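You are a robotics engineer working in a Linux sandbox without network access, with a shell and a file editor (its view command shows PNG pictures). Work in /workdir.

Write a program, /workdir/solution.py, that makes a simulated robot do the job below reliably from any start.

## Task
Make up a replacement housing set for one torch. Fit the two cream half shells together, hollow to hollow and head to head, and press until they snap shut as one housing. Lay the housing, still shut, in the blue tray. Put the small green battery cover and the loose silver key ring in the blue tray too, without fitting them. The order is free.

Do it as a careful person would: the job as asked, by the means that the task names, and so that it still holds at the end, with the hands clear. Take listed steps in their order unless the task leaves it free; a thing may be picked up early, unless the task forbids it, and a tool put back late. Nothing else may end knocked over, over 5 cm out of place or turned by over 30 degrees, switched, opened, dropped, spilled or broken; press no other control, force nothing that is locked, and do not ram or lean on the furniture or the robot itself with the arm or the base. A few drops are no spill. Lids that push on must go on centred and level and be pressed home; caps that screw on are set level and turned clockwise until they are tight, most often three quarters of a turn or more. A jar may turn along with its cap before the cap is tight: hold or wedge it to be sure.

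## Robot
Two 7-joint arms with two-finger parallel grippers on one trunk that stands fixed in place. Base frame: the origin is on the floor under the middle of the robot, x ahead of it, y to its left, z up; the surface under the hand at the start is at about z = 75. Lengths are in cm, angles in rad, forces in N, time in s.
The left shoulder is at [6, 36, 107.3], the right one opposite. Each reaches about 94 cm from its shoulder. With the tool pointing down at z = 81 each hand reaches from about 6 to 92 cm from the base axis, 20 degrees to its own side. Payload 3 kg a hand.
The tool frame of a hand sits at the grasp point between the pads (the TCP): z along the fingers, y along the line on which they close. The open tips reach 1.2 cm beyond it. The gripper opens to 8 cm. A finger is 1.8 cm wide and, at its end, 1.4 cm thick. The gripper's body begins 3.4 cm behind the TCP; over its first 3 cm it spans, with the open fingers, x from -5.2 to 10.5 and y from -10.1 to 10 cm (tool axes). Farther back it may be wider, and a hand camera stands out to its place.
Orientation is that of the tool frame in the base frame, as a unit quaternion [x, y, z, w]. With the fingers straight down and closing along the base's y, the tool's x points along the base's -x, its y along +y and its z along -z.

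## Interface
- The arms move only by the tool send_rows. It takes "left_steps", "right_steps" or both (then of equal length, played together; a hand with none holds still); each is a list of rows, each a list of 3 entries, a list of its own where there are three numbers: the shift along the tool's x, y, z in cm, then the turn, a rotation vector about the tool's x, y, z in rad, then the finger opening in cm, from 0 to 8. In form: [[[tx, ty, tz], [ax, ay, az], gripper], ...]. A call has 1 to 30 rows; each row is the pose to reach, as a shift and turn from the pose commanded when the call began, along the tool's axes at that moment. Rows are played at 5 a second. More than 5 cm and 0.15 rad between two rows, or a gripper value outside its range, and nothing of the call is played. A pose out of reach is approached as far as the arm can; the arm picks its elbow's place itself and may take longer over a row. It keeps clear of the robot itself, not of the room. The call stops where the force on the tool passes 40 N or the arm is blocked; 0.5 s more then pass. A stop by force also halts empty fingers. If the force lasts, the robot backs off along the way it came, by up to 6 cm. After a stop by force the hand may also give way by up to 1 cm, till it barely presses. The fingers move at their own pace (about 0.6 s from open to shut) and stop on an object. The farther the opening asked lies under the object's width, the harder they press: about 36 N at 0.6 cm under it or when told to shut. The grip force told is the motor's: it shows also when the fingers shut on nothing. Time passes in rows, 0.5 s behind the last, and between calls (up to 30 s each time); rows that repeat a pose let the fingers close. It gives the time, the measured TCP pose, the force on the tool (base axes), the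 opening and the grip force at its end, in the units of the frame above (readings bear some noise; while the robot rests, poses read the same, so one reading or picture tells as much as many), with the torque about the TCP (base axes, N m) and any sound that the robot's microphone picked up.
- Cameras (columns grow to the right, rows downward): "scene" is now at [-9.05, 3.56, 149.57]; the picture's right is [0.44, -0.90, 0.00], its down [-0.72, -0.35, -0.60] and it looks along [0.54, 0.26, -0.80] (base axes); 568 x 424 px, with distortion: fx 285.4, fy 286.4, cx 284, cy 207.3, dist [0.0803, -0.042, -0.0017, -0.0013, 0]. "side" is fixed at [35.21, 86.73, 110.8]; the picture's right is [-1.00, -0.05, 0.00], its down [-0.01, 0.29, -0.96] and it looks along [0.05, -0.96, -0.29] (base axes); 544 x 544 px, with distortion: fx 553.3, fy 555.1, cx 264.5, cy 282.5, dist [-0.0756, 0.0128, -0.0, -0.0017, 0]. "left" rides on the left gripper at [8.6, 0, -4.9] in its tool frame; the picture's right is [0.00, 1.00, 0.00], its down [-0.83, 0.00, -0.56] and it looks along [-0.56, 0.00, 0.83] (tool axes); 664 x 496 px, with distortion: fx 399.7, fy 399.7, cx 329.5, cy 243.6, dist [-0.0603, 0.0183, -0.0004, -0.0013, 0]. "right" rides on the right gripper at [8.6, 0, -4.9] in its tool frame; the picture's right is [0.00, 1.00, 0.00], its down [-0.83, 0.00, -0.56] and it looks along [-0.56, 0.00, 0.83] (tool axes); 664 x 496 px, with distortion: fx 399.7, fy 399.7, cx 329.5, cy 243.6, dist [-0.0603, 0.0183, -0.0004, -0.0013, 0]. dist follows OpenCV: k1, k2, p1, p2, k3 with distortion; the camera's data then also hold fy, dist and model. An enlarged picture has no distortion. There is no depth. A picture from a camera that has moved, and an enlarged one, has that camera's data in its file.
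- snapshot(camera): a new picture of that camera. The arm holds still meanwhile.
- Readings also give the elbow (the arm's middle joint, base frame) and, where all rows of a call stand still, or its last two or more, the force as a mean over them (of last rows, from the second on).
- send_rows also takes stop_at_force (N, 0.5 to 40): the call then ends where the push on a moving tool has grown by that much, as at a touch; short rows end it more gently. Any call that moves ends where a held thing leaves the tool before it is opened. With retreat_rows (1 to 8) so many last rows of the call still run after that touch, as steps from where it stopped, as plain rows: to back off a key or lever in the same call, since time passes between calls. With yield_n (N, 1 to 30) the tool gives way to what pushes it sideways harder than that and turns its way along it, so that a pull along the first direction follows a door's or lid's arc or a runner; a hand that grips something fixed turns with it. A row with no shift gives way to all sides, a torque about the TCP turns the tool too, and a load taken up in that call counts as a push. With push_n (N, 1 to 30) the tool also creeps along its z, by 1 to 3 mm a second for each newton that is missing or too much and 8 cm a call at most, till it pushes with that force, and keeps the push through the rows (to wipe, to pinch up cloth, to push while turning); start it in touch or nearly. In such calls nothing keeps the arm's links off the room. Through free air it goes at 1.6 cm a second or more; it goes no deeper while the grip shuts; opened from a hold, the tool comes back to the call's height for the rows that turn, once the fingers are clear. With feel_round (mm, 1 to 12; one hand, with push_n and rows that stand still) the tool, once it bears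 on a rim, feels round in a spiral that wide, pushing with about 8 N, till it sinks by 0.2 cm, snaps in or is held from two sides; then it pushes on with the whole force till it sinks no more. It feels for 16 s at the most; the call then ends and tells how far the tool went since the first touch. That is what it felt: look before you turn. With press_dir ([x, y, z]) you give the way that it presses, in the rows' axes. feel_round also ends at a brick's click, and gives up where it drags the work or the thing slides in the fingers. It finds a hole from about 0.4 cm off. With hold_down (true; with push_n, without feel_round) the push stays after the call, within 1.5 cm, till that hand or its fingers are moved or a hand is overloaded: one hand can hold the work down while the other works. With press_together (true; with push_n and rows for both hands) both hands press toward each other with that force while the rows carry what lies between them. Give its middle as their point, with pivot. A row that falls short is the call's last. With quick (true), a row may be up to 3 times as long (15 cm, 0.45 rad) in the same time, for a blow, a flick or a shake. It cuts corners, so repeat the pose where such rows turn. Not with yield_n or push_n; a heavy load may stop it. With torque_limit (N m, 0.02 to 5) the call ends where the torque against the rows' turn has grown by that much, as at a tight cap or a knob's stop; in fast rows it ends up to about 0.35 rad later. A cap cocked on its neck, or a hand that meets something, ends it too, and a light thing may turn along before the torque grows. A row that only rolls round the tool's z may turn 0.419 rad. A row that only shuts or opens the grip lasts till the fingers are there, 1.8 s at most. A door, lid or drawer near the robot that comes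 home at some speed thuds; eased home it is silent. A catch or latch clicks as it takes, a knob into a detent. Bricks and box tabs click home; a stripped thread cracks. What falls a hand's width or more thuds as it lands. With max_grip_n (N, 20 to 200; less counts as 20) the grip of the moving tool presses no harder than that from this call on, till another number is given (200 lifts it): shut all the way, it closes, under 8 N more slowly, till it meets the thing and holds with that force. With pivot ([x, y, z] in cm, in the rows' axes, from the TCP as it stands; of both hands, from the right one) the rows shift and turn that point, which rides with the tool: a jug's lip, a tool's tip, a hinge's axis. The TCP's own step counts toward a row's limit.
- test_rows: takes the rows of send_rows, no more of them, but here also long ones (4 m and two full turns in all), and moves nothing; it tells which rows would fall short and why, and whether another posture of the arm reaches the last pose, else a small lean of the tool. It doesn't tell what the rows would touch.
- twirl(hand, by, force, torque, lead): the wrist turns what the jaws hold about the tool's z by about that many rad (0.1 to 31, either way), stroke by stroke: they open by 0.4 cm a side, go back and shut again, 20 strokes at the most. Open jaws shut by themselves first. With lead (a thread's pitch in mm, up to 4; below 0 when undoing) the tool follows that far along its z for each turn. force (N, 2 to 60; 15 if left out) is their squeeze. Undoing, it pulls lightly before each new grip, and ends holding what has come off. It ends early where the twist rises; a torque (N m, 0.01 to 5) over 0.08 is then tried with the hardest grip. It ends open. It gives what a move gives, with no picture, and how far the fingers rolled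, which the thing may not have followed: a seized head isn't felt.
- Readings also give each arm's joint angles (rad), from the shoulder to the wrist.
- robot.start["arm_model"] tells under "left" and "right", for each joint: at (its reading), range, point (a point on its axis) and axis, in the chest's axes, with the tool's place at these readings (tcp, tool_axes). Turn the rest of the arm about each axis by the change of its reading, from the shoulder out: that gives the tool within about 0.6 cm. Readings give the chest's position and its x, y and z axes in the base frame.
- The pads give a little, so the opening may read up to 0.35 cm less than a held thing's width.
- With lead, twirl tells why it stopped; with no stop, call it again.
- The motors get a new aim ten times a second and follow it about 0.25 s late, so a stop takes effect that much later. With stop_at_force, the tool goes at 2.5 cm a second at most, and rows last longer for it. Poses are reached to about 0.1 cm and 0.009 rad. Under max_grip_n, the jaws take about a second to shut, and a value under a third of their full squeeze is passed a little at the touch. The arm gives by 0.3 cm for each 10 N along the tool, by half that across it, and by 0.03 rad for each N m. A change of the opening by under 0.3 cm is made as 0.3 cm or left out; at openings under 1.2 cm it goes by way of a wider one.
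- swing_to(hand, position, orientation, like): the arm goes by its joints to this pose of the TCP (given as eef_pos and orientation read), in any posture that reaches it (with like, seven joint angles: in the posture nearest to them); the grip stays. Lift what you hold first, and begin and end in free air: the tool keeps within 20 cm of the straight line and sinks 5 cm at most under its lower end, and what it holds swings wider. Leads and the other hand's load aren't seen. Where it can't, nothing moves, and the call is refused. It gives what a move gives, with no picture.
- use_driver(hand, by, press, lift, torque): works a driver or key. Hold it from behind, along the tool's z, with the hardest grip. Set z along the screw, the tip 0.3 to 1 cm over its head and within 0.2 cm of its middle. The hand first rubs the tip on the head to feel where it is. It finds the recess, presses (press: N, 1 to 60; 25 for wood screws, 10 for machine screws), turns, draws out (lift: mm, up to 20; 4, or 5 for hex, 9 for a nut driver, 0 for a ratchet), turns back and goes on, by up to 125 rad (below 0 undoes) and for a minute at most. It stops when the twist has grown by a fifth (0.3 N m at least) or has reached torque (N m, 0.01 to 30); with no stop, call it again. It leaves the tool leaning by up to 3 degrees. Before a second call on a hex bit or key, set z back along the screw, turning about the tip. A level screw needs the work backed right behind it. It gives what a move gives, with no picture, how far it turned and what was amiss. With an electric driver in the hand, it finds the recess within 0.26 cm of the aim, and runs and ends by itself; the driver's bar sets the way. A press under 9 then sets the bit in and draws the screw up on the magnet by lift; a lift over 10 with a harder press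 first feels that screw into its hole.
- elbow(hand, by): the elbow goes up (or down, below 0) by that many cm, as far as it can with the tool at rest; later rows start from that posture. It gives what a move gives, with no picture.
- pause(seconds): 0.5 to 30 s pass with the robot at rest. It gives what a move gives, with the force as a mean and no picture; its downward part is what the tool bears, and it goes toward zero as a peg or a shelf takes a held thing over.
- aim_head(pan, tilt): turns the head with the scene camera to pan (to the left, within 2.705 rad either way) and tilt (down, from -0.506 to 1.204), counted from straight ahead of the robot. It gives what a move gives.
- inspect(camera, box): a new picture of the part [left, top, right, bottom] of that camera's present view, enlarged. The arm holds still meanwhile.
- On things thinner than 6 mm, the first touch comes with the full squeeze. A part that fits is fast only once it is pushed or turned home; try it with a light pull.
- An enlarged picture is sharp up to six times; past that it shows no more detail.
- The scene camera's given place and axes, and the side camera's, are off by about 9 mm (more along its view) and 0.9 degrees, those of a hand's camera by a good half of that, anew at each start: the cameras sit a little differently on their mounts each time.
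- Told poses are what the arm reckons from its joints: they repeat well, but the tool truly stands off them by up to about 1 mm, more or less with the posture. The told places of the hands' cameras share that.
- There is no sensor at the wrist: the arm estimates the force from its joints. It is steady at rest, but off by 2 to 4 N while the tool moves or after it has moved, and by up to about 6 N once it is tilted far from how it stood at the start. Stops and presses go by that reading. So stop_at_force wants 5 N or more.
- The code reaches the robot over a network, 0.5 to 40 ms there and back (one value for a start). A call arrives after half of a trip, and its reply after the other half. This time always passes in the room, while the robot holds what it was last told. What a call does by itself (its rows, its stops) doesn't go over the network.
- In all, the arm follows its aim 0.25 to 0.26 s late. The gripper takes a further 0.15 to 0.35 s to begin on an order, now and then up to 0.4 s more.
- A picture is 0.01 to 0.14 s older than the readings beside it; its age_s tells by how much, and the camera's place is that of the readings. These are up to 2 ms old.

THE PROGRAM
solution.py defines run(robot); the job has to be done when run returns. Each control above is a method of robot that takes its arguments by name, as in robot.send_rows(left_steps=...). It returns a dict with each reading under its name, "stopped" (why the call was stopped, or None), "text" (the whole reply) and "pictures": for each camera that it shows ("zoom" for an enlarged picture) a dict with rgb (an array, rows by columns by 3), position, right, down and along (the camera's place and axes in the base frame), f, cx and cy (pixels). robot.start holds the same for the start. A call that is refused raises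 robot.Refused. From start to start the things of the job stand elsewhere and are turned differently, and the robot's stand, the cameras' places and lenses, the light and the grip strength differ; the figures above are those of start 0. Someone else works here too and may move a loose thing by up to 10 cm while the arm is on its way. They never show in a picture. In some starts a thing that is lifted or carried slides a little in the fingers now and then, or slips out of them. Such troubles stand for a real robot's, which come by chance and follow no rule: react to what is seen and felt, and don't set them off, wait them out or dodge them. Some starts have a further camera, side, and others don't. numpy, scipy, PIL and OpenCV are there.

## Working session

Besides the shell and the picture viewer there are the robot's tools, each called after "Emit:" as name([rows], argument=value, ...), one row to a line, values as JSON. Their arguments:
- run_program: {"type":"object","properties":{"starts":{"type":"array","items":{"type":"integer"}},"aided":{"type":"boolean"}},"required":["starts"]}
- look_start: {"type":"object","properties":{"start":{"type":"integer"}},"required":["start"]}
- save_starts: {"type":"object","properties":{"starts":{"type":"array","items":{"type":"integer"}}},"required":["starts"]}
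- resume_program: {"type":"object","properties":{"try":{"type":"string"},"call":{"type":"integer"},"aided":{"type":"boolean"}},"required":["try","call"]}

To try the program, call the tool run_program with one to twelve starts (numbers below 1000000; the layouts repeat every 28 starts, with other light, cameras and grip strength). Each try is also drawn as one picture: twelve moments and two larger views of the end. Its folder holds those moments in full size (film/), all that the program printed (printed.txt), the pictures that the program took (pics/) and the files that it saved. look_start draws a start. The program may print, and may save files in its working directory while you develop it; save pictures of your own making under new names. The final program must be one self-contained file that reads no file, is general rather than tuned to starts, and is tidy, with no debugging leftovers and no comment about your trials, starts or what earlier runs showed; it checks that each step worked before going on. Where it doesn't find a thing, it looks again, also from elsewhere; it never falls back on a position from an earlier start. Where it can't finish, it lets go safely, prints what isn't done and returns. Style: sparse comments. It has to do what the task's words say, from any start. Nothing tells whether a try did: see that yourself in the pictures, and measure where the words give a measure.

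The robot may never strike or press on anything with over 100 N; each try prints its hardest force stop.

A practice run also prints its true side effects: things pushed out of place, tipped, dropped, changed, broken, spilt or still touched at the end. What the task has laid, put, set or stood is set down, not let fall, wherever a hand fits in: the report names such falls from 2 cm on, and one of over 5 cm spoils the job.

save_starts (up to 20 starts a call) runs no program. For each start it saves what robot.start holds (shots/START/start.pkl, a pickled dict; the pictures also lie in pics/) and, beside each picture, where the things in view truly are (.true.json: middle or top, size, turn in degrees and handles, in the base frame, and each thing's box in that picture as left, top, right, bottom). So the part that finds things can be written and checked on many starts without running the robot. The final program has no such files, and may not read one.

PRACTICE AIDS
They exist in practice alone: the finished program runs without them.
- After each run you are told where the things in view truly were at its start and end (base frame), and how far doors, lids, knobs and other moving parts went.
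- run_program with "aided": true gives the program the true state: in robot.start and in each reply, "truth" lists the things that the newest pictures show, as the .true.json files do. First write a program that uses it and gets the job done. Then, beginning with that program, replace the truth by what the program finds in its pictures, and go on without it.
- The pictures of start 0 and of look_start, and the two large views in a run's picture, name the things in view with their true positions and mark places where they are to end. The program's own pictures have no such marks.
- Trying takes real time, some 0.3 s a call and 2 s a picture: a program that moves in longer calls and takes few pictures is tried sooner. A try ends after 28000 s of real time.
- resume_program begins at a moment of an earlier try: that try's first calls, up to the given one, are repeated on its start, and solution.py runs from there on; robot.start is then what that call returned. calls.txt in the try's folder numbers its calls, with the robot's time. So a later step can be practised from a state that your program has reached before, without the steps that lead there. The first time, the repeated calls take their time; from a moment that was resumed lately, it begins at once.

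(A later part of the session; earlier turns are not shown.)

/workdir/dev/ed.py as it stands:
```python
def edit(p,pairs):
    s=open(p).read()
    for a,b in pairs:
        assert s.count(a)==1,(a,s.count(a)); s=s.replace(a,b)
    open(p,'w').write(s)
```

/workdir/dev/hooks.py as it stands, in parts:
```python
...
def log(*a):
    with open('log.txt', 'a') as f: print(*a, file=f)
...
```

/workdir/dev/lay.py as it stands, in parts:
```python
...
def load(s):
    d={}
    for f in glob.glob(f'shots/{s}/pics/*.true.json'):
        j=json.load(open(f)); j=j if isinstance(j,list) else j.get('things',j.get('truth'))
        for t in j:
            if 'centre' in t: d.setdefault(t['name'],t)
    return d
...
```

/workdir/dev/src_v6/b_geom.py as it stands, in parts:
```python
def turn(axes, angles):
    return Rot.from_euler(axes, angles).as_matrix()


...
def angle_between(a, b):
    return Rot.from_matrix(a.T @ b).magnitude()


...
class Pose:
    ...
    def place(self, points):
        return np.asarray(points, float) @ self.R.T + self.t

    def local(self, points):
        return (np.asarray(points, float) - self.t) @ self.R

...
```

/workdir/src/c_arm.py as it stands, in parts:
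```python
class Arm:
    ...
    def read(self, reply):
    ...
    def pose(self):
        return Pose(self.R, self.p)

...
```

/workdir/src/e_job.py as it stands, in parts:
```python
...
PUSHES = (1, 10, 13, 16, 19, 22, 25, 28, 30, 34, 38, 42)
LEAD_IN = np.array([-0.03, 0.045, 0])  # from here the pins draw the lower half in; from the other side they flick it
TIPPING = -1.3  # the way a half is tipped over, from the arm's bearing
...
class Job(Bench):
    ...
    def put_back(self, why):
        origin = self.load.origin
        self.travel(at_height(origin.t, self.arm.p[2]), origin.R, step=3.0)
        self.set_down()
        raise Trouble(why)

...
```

```bash
cd /workdir && sed -n 400,780p src/e_job.py
```

```text
            found = [Pose(thing.R, pose.t) for pose in find(view, floor, centre=thing.t, half=4)]
        else:
            if name == 'housing':
                fit = fit_housing(view, thing, floor)
            else:
                fit = fit_dome(view, thing) if name == 'upper' else fit_cup(view, LOWER, thing)
            found = [fit] if fit.score > 0.7 and fit.R[:, 0] @ thing.R[:, 0] > 0.9 else []
        for pose in found:
            if flat_distance(pose.t, thing.t) < 1.5:
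                return pose
        if self.missed is not None and flat_distance(self.missed, thing.t) < 0.6:
            return thing
        self.missed = thing.t
        raise Trouble(f'the {name} is not seen where it lay')

    def pick(self, name, thing, grip, side):
        arm = self.arm
        goal = self.grip_pose(thing, grip, side)
        arm.opening = grip.opening
        self.travel(goal.t + 7 * UP, goal.R)
        if self.off_rim(thing.t) > 5.5 and (name != 'upper' or grip is END_GRIP):
            self.go(goal.t + 3.2 * UP, goal.R, step=2.0, rest=3)
            thing = self.places[name] = self.refind(name, thing)
        log('pick', name, thing.t, eul(thing.R), grip.cost, side, spy(self, name))
        self.failures[name, grip.turn, grip.cost] += 1
        goal = self.grip_pose(thing, grip, side)
        above = goal.t + max(grip.tips, 0.5) * UP
        self.go(above, goal.R, step=0.5, stop_at_force=8)
        arm.settle(above, goal.R, within=0.05)
        if grip.tips < 0.5:
            arm.shift(-1.0 * UP, step=0.07, stop_at_force=5)
            log(' touch', arm.p - goal.t, arm.force)
            if abs(arm.p[2] - goal.t[2]) > 0.25:
                raise Trouble(f'the fingers did not reach the bench beside the {name}')
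            arm.shift(grip.tips * UP, rest=1)
        arm.jaws(0, 7, max_grip_n=CARRY_GRIP)
        log(' grip', arm.p - goal.t, arm.force, arm.gap, self.robot.n)
        self.load = Load(name, grip, arm.pose.inverse() @ thing, arm.p[2] - self.floor(thing.t), arm.pose)
        self.check_load()
        arm.shift(1.5 * UP, step=0.3, rest=1)
        self.check_load()
        self.failures.clear()
        self.handled.add(name)

    def check_load(self):
        low, high = self.load.grip.widths
        if not low < self.arm.gap < high or self.dropped():
            raise Trouble(f'the {self.load.name} is not held')

    def dropped(self):
        return self.arm.gap < 0.3 or 'left the tool' in (self.arm.stopped or '')

    def set_down(self):
        """Lowers the load until it is borne, lets go, and gives the height at which it was borne."""
        arm, load = self.arm, self.load
        level = self.floor(arm.p) + load.hang
        arm.move(at_height(arm.p, level + 0.5), step=0.5, stop_at_force=8)
        if not arm.stopped:
            arm.shift(-2.4 * UP, step=0.1, stop_at_force=5)
        log(' down', round(arm.p[2] - level, 2), arm.force, arm.gap)
        height = arm.p[2] - level
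        if height > 1 or load.name in ('upper', 'housing'):
            self.check_load()
        self.places[load.name] = arm.pose @ load.held
        arm.jaws(min(arm.gap + 0.7, 8), 5)
        self.load = None
        self.go(arm.p + 5 * UP, step=1.0)
        return height

    def put_back(self, why):
        origin = self.load.origin
        self.travel(at_height(origin.t, self.arm.p[2]), origin.R, step=3.0)
        self.set_down()
        raise Trouble(why)

    def let_go(self):
        """Frees the hand after a trouble, and lifts it clear."""
        arm = self.arm
        if self.load:
            self.places[self.load.name] = arm.pose @ self.load.held
            low = self.load.grip.widths[0]
            if not self.dropped() and (arm.gap > low or arm.p[2] < self.top + self.load.hang + 0.8):
                with contextlib.suppress(Trouble):
                    self.set_down()
        self.load = None
        arm.jaws(min(arm.gap + 0.7, 8), 2)
        arm.move(at_height(arm.p, max(arm.p[2], self.top + 10)), step=2.0)
        arm.jaws(8, 3)

    def see_in_hand(self):
        arm = self.arm
        shell = arm.pose @ self.load.held
        view = arm.zoom(shell.t + 0.5 * UP, 3.3)
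        view.clear[:] = 1
        fit = fit_pose(view, UPPER, shell, [0.1, 0.3, 0.2, 0.1, 0.05, 0.05], reaches=COARSE,
                       hidden=lambda points: abs(arm.pose.local(points)[:, 1]) > arm.gap / 2 - 0.1)
        log('  in hand', arm.gap, (shell.inverse() @ fit).t, eul(shell.R.T @ fit.R), round(fit.score, 2))
        if fit.score < 0.6 or angle_between(fit.R, shell.R) > 0.25:
            self.put_back('the upper half has shifted in the fingers')
        self.load = self.load._replace(held=arm.pose.inverse() @ fit)

    def mating_pose(self):
        held = self.load.held
        skew = turn('z', -0.008 * held.R[0, 1])  # the outlines seem turned by this much, by the side seen
        return self.places['lower'] @ Pose(skew, LEAD_IN) @ held.inverse()

    def approach_lower(self):
        """Carries the upper half to just beyond the lower one, where the camera sees both."""
        arm, lower, goal = self.arm, self.places['lower'], self.mating_pose()
        spot = at_height(goal.t - 4.5 * goal.R[:, 0], self.top + TIP + 2.4)
        line = self.places['tray'].local(np.linspace(arm.p, spot, 30))
        spot[2] += 2.2 * (box_distance(line, TRAY_OUTSIDE).min() < 6.5)
        self.rise(spot[2], step=0.6)
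        self.travel(spot, goal.R, step=2.5, rest=3)
        self.check_load()
        name, fit = fit_shell(arm.zoom(lower.t, 3.8), lower, self.top)
        log('lower', name, fit.t, eul(fit.R), round(fit.score, 2), spy(self, 'lower'))
        if name != 'lower' or fit.score < 0.7 or is_rolled(fit):
            self.put_back('the lower half has moved')
        self.places['lower'] = fit

    def press_home(self, goal, slack):
        """Presses, ever harder, as long as the halves stand at the height at which their pins meet the sockets."""
        arm = self.arm
        self.go(at_height(goal.t, max(arm.p[2] - 1, goal.t[2] + 1.2)), goal.R, step=2.0)
        self.go(goal.t + 0.5 * UP, goal.R, step=0.4, stop_at_force=8)
        arm.settle(goal.t + 0.5 * UP, goal.R, within=0.022)
        arm.shift(-0.8 * UP, step=0.06, stop_at_force=5)
        say(self, 'touch', goal)
        self.check_load()
        if not arm.stopped or not -slack < arm.p[2] - goal.t[2] < 0.35:
            return
        spot, width = arm.p, arm.gap
        for last, force in zip(PUSHES, PUSHES[1:]):
            before = arm.p[2]
            arm.press(spot, force, force - last, max_grip_n=CARRY_GRIP if force < 12 else 200)
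            say(self, force, goal)
            height = arm.p[2] - goal.t[2]
            slid_off = before - arm.p[2] > 0.14 + slack / 2 or height < -0.07 - slack or arm.gap < width - 0.2
            jammed = force > 16 and height > 0.17 + slack
            if self.shut or arm.stopped or slid_off or jammed:
                break
        if not arm.stopped:
            arm.shift(0.03 * force * UP, step=0.2, max_grip_n=CARRY_GRIP)
            say(self, 'eased', goal)

    def open_spot(self, name):
        """Where there is room to work on a half, and whether its present place will do as well."""
        things, near = np.vstack(self.outlines(name) + [self.press]), self.places[name].t

        def worth(spot):
            lane = spot + np.outer([-12, -6, 0, 5, 10], along(self.arm.bearing(spot) + TIPPING))
            room = min(min(flat_distance(things, q).min() for q in lane), self.off_rim(lane).min() - 7)
            risk = 20 * self.in_tray(spot) + 0.5 * max(spot[0] - 54, 0) + self.brink(spot - [2, 0, 0])
            return min(room, 6) - 0.02 * flat_distance(spot, near) - risk

        spots = [at_height(xy, self.top) for xy in itertools.product(np.arange(40, 53, 3), np.arange(-42, -9, 3))]
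        return max(spots, key=worth), worth(at_height(near, self.top)) > max(map(worth, spots)) - 1.5

    def carry_to(self, spot, R, lift):
        self.rise(self.top + self.load.hang + (TRAY_HEIGHT + 0.6 if self.off_rim(self.arm.p) < 9 else lift), step=0.8)
        self.travel(at_height(spot - R @ self.load.held.t, self.arm.p[2]), R, step=2.5)
        self.set_down()

    def move_aside(self, upper, spot):
        """Lays the upper half at an open spot, its head to the robot's right."""
        floor = self.floor(upper.t)
        if upper.t[2] - floor > (1.6 if upper.R[2, 2] < 0 else 0.25):
            choice = self.choose_grip('upper', upper, high_grips(upper, floor), beneath=HALF_SIZE)
        else:
            choice = self.choose_grip('upper', upper, SIDE_GRIPS)
        if not choice:
            return self.drag('upper', upper)
        self.pick('upper', upper, *choice)
        self.carry_to(spot, turn('z', self.arm.bearing(spot) + TIPPING - heading(upper.R[:, 0])) @ self.arm.R, 2.4)

    def seat_lower(self, lower):
        """Lays the lower half level at an open spot, its round sides turned away from the bench's edge."""
        choice = self.choose_grip('lower', lower, GRIPS['lower'])
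        if not choice:
            return self.drag('lower', lower)
        self.pick('lower', lower, *choice)
        spot = self.open_spot('lower')[0]
        poses = [Pose(turn('ZYX', [yaw, *CUP_RESTS[0]]), spot) @ self.load.held.inverse() for yaw in (0, np.pi)]
        self.carry_to(spot, max(poses, key=self.merit).R, 1.6)

    def turn_over(self, upper):
        """Stands a half that lies hollow up on its head, takes a new hold, and lays it down on its rim."""
        arm, yaw = self.arm, heading(upper.R[:, 0])
        arm.opening = SIDE_GRIPS[0].opening
        self.travel(at_height(upper.place([-1.5, 0, 0]), self.top + 9), hand_down(yaw, -0.47))
        for depth, first, last in ((-0.42, -0.47, 1.1), (0.9, -0.6, 0.75)):
            spot = upper.place([-1.5, 0, depth])
            self.go(spot + 1.5 * UP, hand_down(yaw, first), step=1.5)
            self.go(spot, step=0.4, stop_at_force=8)
            arm.jaws(0, 7, max_grip_n=CARRY_GRIP)
            log(' tipping', arm.gap, arm.p, spy(self, 'upper'))
            self.load = Load('upper', SIDE_GRIPS[0], arm.pose.inverse() @ upper, spot[2] - self.top, arm.pose)
            self.check_load()
            shell = self.load.held.place(UPPER.reshape(-1, 3))
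            for lean in np.linspace(first, last, 5)[1:]:
                R = hand_down(yaw, lean)
                self.go(at_height(spot, self.top + 0.6 - (shell @ R.T)[:, 2].min()), R, step=0.7)
            arm.shift(-1.2 * UP, step=0.1, stop_at_force=5)
            log(' tipped', arm.p, arm.force, arm.gap, spy(self, 'upper'))
            upper = self.places['upper'] = arm.pose @ self.load.held
            arm.jaws(SIDE_GRIPS[0].opening, 5)
            self.load = None
        self.go(arm.p + 10 * UP, step=2.0)

    def ready_halves(self):
        """Brings the upper half to lie dome up, the lower one level, and gives the side from which to take the first."""
        for _ in range(8):
            if self.shut:
                raise Trouble('the halves have snapped shut on the way', 0)
            upper = self.locate('upper')
            flat = upper.R[2, 2] > 0.995 and abs(upper.t[2] - self.floor(upper.t)) < 0.2
            if flat and self.choose_grip('upper', upper, [END_GRIP]):
                lower = self.locate('lower')
                if is_rolled(lower) or self.brink(lower.t) and self.choose_grip('lower', lower, GRIPS['lower']):
                    self.seat_lower(lower)
                    continue

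                def suits_lower(side):
                    pose = self.grip_pose(lower, END_GRIP, side)
                    beyond = Pose(pose.R, pose.t - 4.5 * pose.R[:, 0])
                    return (0.5 * min(self.comfort(pose), self.comfort(beyond)) - 0.2 * self.brink(beyond.t)
                            - 0.02 * flat_distance(beyond.t, upper.t))

                choice = self.choose_grip('upper', upper, [END_GRIP], suits_lower)
                if choice:
                    return choice[1]
            spot, there = self.open_spot('upper')
            facing = abs(wrap(heading(upper.R[:, 0]) - self.arm.bearing(upper.t) - TIPPING)) < 0.35
            if upper.R[2, 2] < -0.85 and there and facing:
                self.turn_over(upper)
            else:
                self.move_aside(upper, spot)
        raise Trouble('the halves do not come to lie ready', 6)

    def note_housing(self):
        if self.shut and 'upper' in self.places:
            self.places['housing'] = self.places.pop('lower', self.places.pop('upper'))
        elif not self.shut and 'housing' in self.places:
            self.places['upper'] = self.places['lower'] = self.places.pop('housing')

    def close_housing(self):
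        side = self.ready_halves()
        self.pick('upper', self.places['upper'], END_GRIP, side)
        for slack in (0, 0.05, 0.15):
            self.approach_lower()
            self.see_in_hand()
            goal = self.mating_pose()
            self.press_home(goal, slack)
            if self.shut:
                self.note_housing()
                self.load = self.load._replace(name='housing', hang=goal.t[2] - self.top, origin=goal)
            self.check_load()
            self.go(at_height(self.arm.p, goal.t[2] + 1.3), step=0.3, max_grip_n=CARRY_GRIP)
            self.check_load()
            if self.shut:
                return
        self.put_back('the halves did not snap shut')

    def spot_in_tray(self):
        """The hand's pose that leaves most room to the walls, the press and what lies in the tray."""
        tray, load = self.places['tray'], self.load
        outline = load.held.place(box_outline(HALF_SIZE[load.name], 0, 4))
        others = self.outlines(load.name)

        def worth(pose):
            thing = pose @ load.held
            room = min([self.finger_room(pose, load.grip.widths[1] + 0.5, load.name),
                        -box_distance(tray.local(pose.place(outline)), TRAY_INSIDE).max()]
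                       + [box_distance(thing.local(points), HALF_SIZE[load.name]).min() for points in others])
            aside = abs(tray.local(pose.t)[0]) if load.name == 'housing' else room
            return 4 * min(room, 1.0) + self.merit(pose) + 0.2 * aside - 0.1 * self.brink(pose.t)

        spots = itertools.product(np.arange(-4, 4.1), np.arange(-6, 6.1), np.arange(4) * np.pi / 2)
        poses = (Pose(hand_down(heading(tray.R[:, 0]) + yaw), tray.place([x, y, 0])) for x, y, yaw in spots)
        return max(poses, key=worth)

    def lay(self):
        arm, tray, name = self.arm, self.places['tray'], self.load.name
        goal = self.spot_in_tray()
        over = self.top + self.load.hang + TRAY_HEIGHT + 0.6
        self.rise(over, step=0.8)
        chain = CHAIN if name == 'ring' and not self.in_tray(arm.p) else 0  # it would catch on the rim
        self.travel(at_height(goal.t, over), goal.R, step=2.0 if chain else 3.0, rest=3,
                    hop=lambda q: chain * np.clip(1.75 - self.off_rim(q) / 2, 0, 1))
        self.check_load()
        log('tray', tray.t, tray.local(goal.t), round(self.clearance(goal.t, goal.R), 1), spy(self, 'tray'))
        if not self.tray_doubted and not tray_stands(arm.look(), tray, [self.places[other] for other in self.laid]):
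            self.tray_doubted = True
            with contextlib.suppress(Trouble):
                self.put_back('')
            self.let_go()
            self.find_tray()
            raise Trouble('the tray has moved')
        self.tray_doubted = False
        load = self.load
        if self.set_down() < -0.8 and load.grip is END_GRIP:
            arm.heard = ''
            self.places.update(upper=self.places.pop('housing'), lower=load.origin @ load.held)
            raise Trouble('the lower half stayed behind')
        self.laid.add(name)

    def deliver(self, name):
        self.note_housing()
        if name == 'housing' and not self.shut:
            self.close_housing()
            return self.lay()
        for _ in range(3):
            thing = self.locate(name)
            if self.off_rim(thing.t) < 7.5:
                self.look_into_tray()
            choice = self.choose_grip(name, thing, GRIPS[name])
            if choice:
                self.pick(name, thing, *choice)
                return self.lay()
            tray_shifted = flat_distance(self.places['tray'].t, self.tray_home) > 1.8
            if self.in_tray(thing.t) and (name != 'ring' or tray_shifted):  # fallen in where no hand fits
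                return self.laid.add(name)
            self.drag(name, thing)
        raise Trouble(f'the fingers have no room beside the {name}', 10)

    def persist(self, name):
        patience = 20
        self.failures.clear()
        while patience > 0 and name not in self.laid:
            try:
                self.deliver(name)
            except (Trouble, self.robot.Refused) as trouble:
                print('Trying again:', trouble)
                log('TROUBLE', trouble, self.robot.n, self.arm.p)
                patience -= getattr(trouble, 'cost', 5)
                self.let_go()

    def seen_in_tray(self):
        seen, yaws = set(), AROUND
        for _ in range(3):
            view = self.look_into_tray(yaws)
            for name in set(PARTS) - seen:
                found = self.candidates(view, 'shell' if name == 'housing' else name)
                log('check', name, [(p.t.round(1), round(p.score, 2)) for p in found if self.in_tray(p.t)])
                inside = [pose for pose in found if self.in_tray(pose.t)]
                if inside and (self.shut or name != 'housing'):
                    seen.add(name)
                    if name == 'housing':
                        self.askew = overhang(view, fit_housing(view, inside[0], self.floor(inside[0].t))) > 30
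            if len(seen) == len(PARTS):
                break
            yaws = yaws[abs(wrap(yaws - self.arm.yaw)) > 0.9]
        return seen

    def work(self):
        self.survey()
        self.tray_home = self.places['tray'].t
        for _ in range(2):
            for name in PARTS:
                self.persist(name)
            self.laid = self.seen_in_tray()
            if len(self.laid) == len(PARTS):
                return


def run(robot):
    job = Job(wrap_robot(robot))
    try:
        job.work()
    except (Trouble, robot.Refused) as trouble:
        print('Stopped:', trouble)
        job.let_go()
    if not job.shut:
        print('Not done: the halves are not snapped together.')
    elif job.askew:
        print('Not done: the halves have snapped together askew.')
    for name in sorted(set(PARTS) - job.laid):
        print(f'Not done: the {name} is not seen in the tray.')
```

```bash
cd /workdir && grep -h "in hand" runs/0[4-7]*/log.txt | wc -l; grep "in hand" runs/0[4-7]*/log.txt | head -5; cat dev/hooks.py | head -60
```

```text
505
runs/040_start5/log.txt:  in hand 6.26 [ 0.03   0.008 -0.014] [-0.3  0.2 -0.1] 0.98
runs/040_start7/log.txt:  in hand 6.25 [ 0.037  0.126 -0.001] [ 0.1  0.1 -0.1] 0.98
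runs/041_start5/log.txt:  in hand 6.26 [ 0.084  0.021 -0.023] [-0.4  0.2  0.1] 0.97
runs/041_start7/log.txt:  in hand 6.27 [ 0.076  0.199 -0.004] [ 0.  -0.  -0.1] 0.99
runs/042_start200/log.txt:  in hand 6.26 [ 0.032 -0.084 -0.006] [0.2 0.2 0.4] 0.97

import pickle, time
np.set_printoptions(suppress=True, precision=3, linewidth=200)
def truth(r, name):
    for t in r.get('truth', []):
        if t['name'] == name and 'centre' in t: return t
class Spy:
    def __init__(s, robot): s.r = robot; s.start = robot.start; s.Refused = robot.Refused; s.truth = {}; s.n = -1; s.note(robot.start)
    def note(s, r):
        s.n += 1
        if 'right_eef_pos' in r:
            with open('trace.txt', 'a') as f: print(s.n, r['time'], np.array(r['right_eef_pos']).round(1), np.array(r['right_joint angles']).round(2), r['right_finger_gap'], np.array(r['right_force']), *[l[:110] for l in r['text'].splitlines() if not l.startswith(('left','right_','chest','head ','time','right joints'))], file=f)
        for t in r.get('truth', []):
            if 'centre' in t: s.truth[t['name']] = t
        return r
    def __getattr__(s, n):
        return lambda **k: s.note(getattr(s.r, n)(**k))
def eul(R): return Rot.from_matrix(R).as_euler('ZYX', degrees=True).round(1)
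NAMES = {'upper': 'mating upper half', 'lower': 'lower shell', 'housing': 'lower shell', 'cover': 'battery cover', 'ring': 'key ring', 'tray': 'blue parts tray'}
def wrap_robot(r): return Spy(r)
def log(*a):
    with open('log.txt', 'a') as f: print(*a, file=f)
def spy(job, n):
    t = job.robot.truth.get(NAMES[n]); return t and (t['centre'], t['yaw'], t['tilt'])
def say(job, tag, goal):
    a = job.arm
    log('  ', tag, (a.p - goal.t).round(2), a.force, a.gap, a.heard, (a.stopped or '')[30:70])
```

```bash
cd /workdir && cat > dev/t48.py <<'E'
import glob,re,numpy as np
from scipy.spatial.transform import Rotation as Rot
rows=[]
for f in sorted(glob.glob('runs/0[4-6]*/log.txt')+glob.glob('runs/072*/log.txt')):
    L=open(f).read().splitlines()
    R,t=np.eye(3),np.zeros(3); k=0
    for i,l in enumerate(L):
        if l.startswith('pick upper'): R,t=np.eye(3),np.zeros(3); k=0
        m=re.match(r'\s+in hand (\S+) \[(.*?)\] \[(.*?)\] (\S+)',l)
        if m:
            d=np.array(m[2].split(),float); e=Rot.from_euler('ZYX',np.array(m[3].split(),float),degrees=True).as_matrix()
            t=t+R@d; R=R@e; k+=1
            tail=(t+R@[-3.2,-.15,0])[2]; head=(t+R@[3.1,-.15,0])[2]
            j=i+1; snap=False; last=''
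            while j<len(L) and L[j].startswith('   '): snap|='snap' in L[j]; last=L[j]; j+=1
            rows.append((f[5:-8],k,round(tail,2),round(head,2),np.degrees(np.arcsin(R[2,1])).round(1),float(m[4]),snap))
a=np.array([r[2:5] for r in rows]); print(len(rows), np.percentile(a,[1,5,50,95,99],axis=0))
for r in rows:
    if abs(r[2])>0.08 or abs(r[3])>0.1 or abs(r[4])>2: print(*r)
print('first', np.mean([r[6] for r in rows if r[1]==1]), 'later', np.mean([r[6] for r in rows if r[1]>1]), sum(r[1]>1 for r in rows))
E
python3 dev/t48.py
```

```text
59 [[-0.1088 -0.0626 -0.984 ]
 [-0.05   -0.04   -0.42  ]
 [ 0.     -0.01    0.    ]
 [ 0.051   0.051   0.61  ]
 [ 0.1468  0.3444  2.872 ]]
048_start208 1 0.17 0.21 3.8 1.0 False
049_start219 2 0.13 0.53 2.2 0.99 True
072_start260 2 -0.19 0.03 0.7 1.0 True
first 0.8571428571428571 later 1.0 3
```

```bash
cd /workdir && python3 - <<'E'
from dev.ed import edit
edit('src/e_job.py',[
('"""Brings the upper half to lie dome up, the lower one level, and gives the side from which to take the first."""',
 '"""Gets the upper half dome up and the lower one level; gives the side from which to take the upper."""'),
("""        if fit.score < 0.6 or angle_between(fit.R, shell.R) > 0.25:
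            self.put_back(""",
"""        sag = arm.pose.local(fit.place([(-3.2, -0.15, 0), (3.1, -0.15, 0)]))[:, 2] - self.load.hang
        log('  sag', sag)
        if fit.score < 0.6 or angle_between(fit.R, shell.R) > 0.25 or abs(sag).max() > 0.16:
            self.put_back("""),
("LEAD_IN = np.array([-0.03, 0.045, 0])  # from here the pins draw the lower half in; from the other side they flick it",
 "LEAD_IN = np.array([-0.03, 0.045, 0])  # to the side from which the pins draw the lower half in"),
("        skew = turn('z', -0.008 * held.R[0, 1])  # the outlines seem turned by this much, by the side seen\n",
 "        skew = turn('z', -0.008 * held.R[0, 1])  # the oblique view turns the outline a little\n"),
])
E
sh dev/mk.sh
```

```text
(no output)
```

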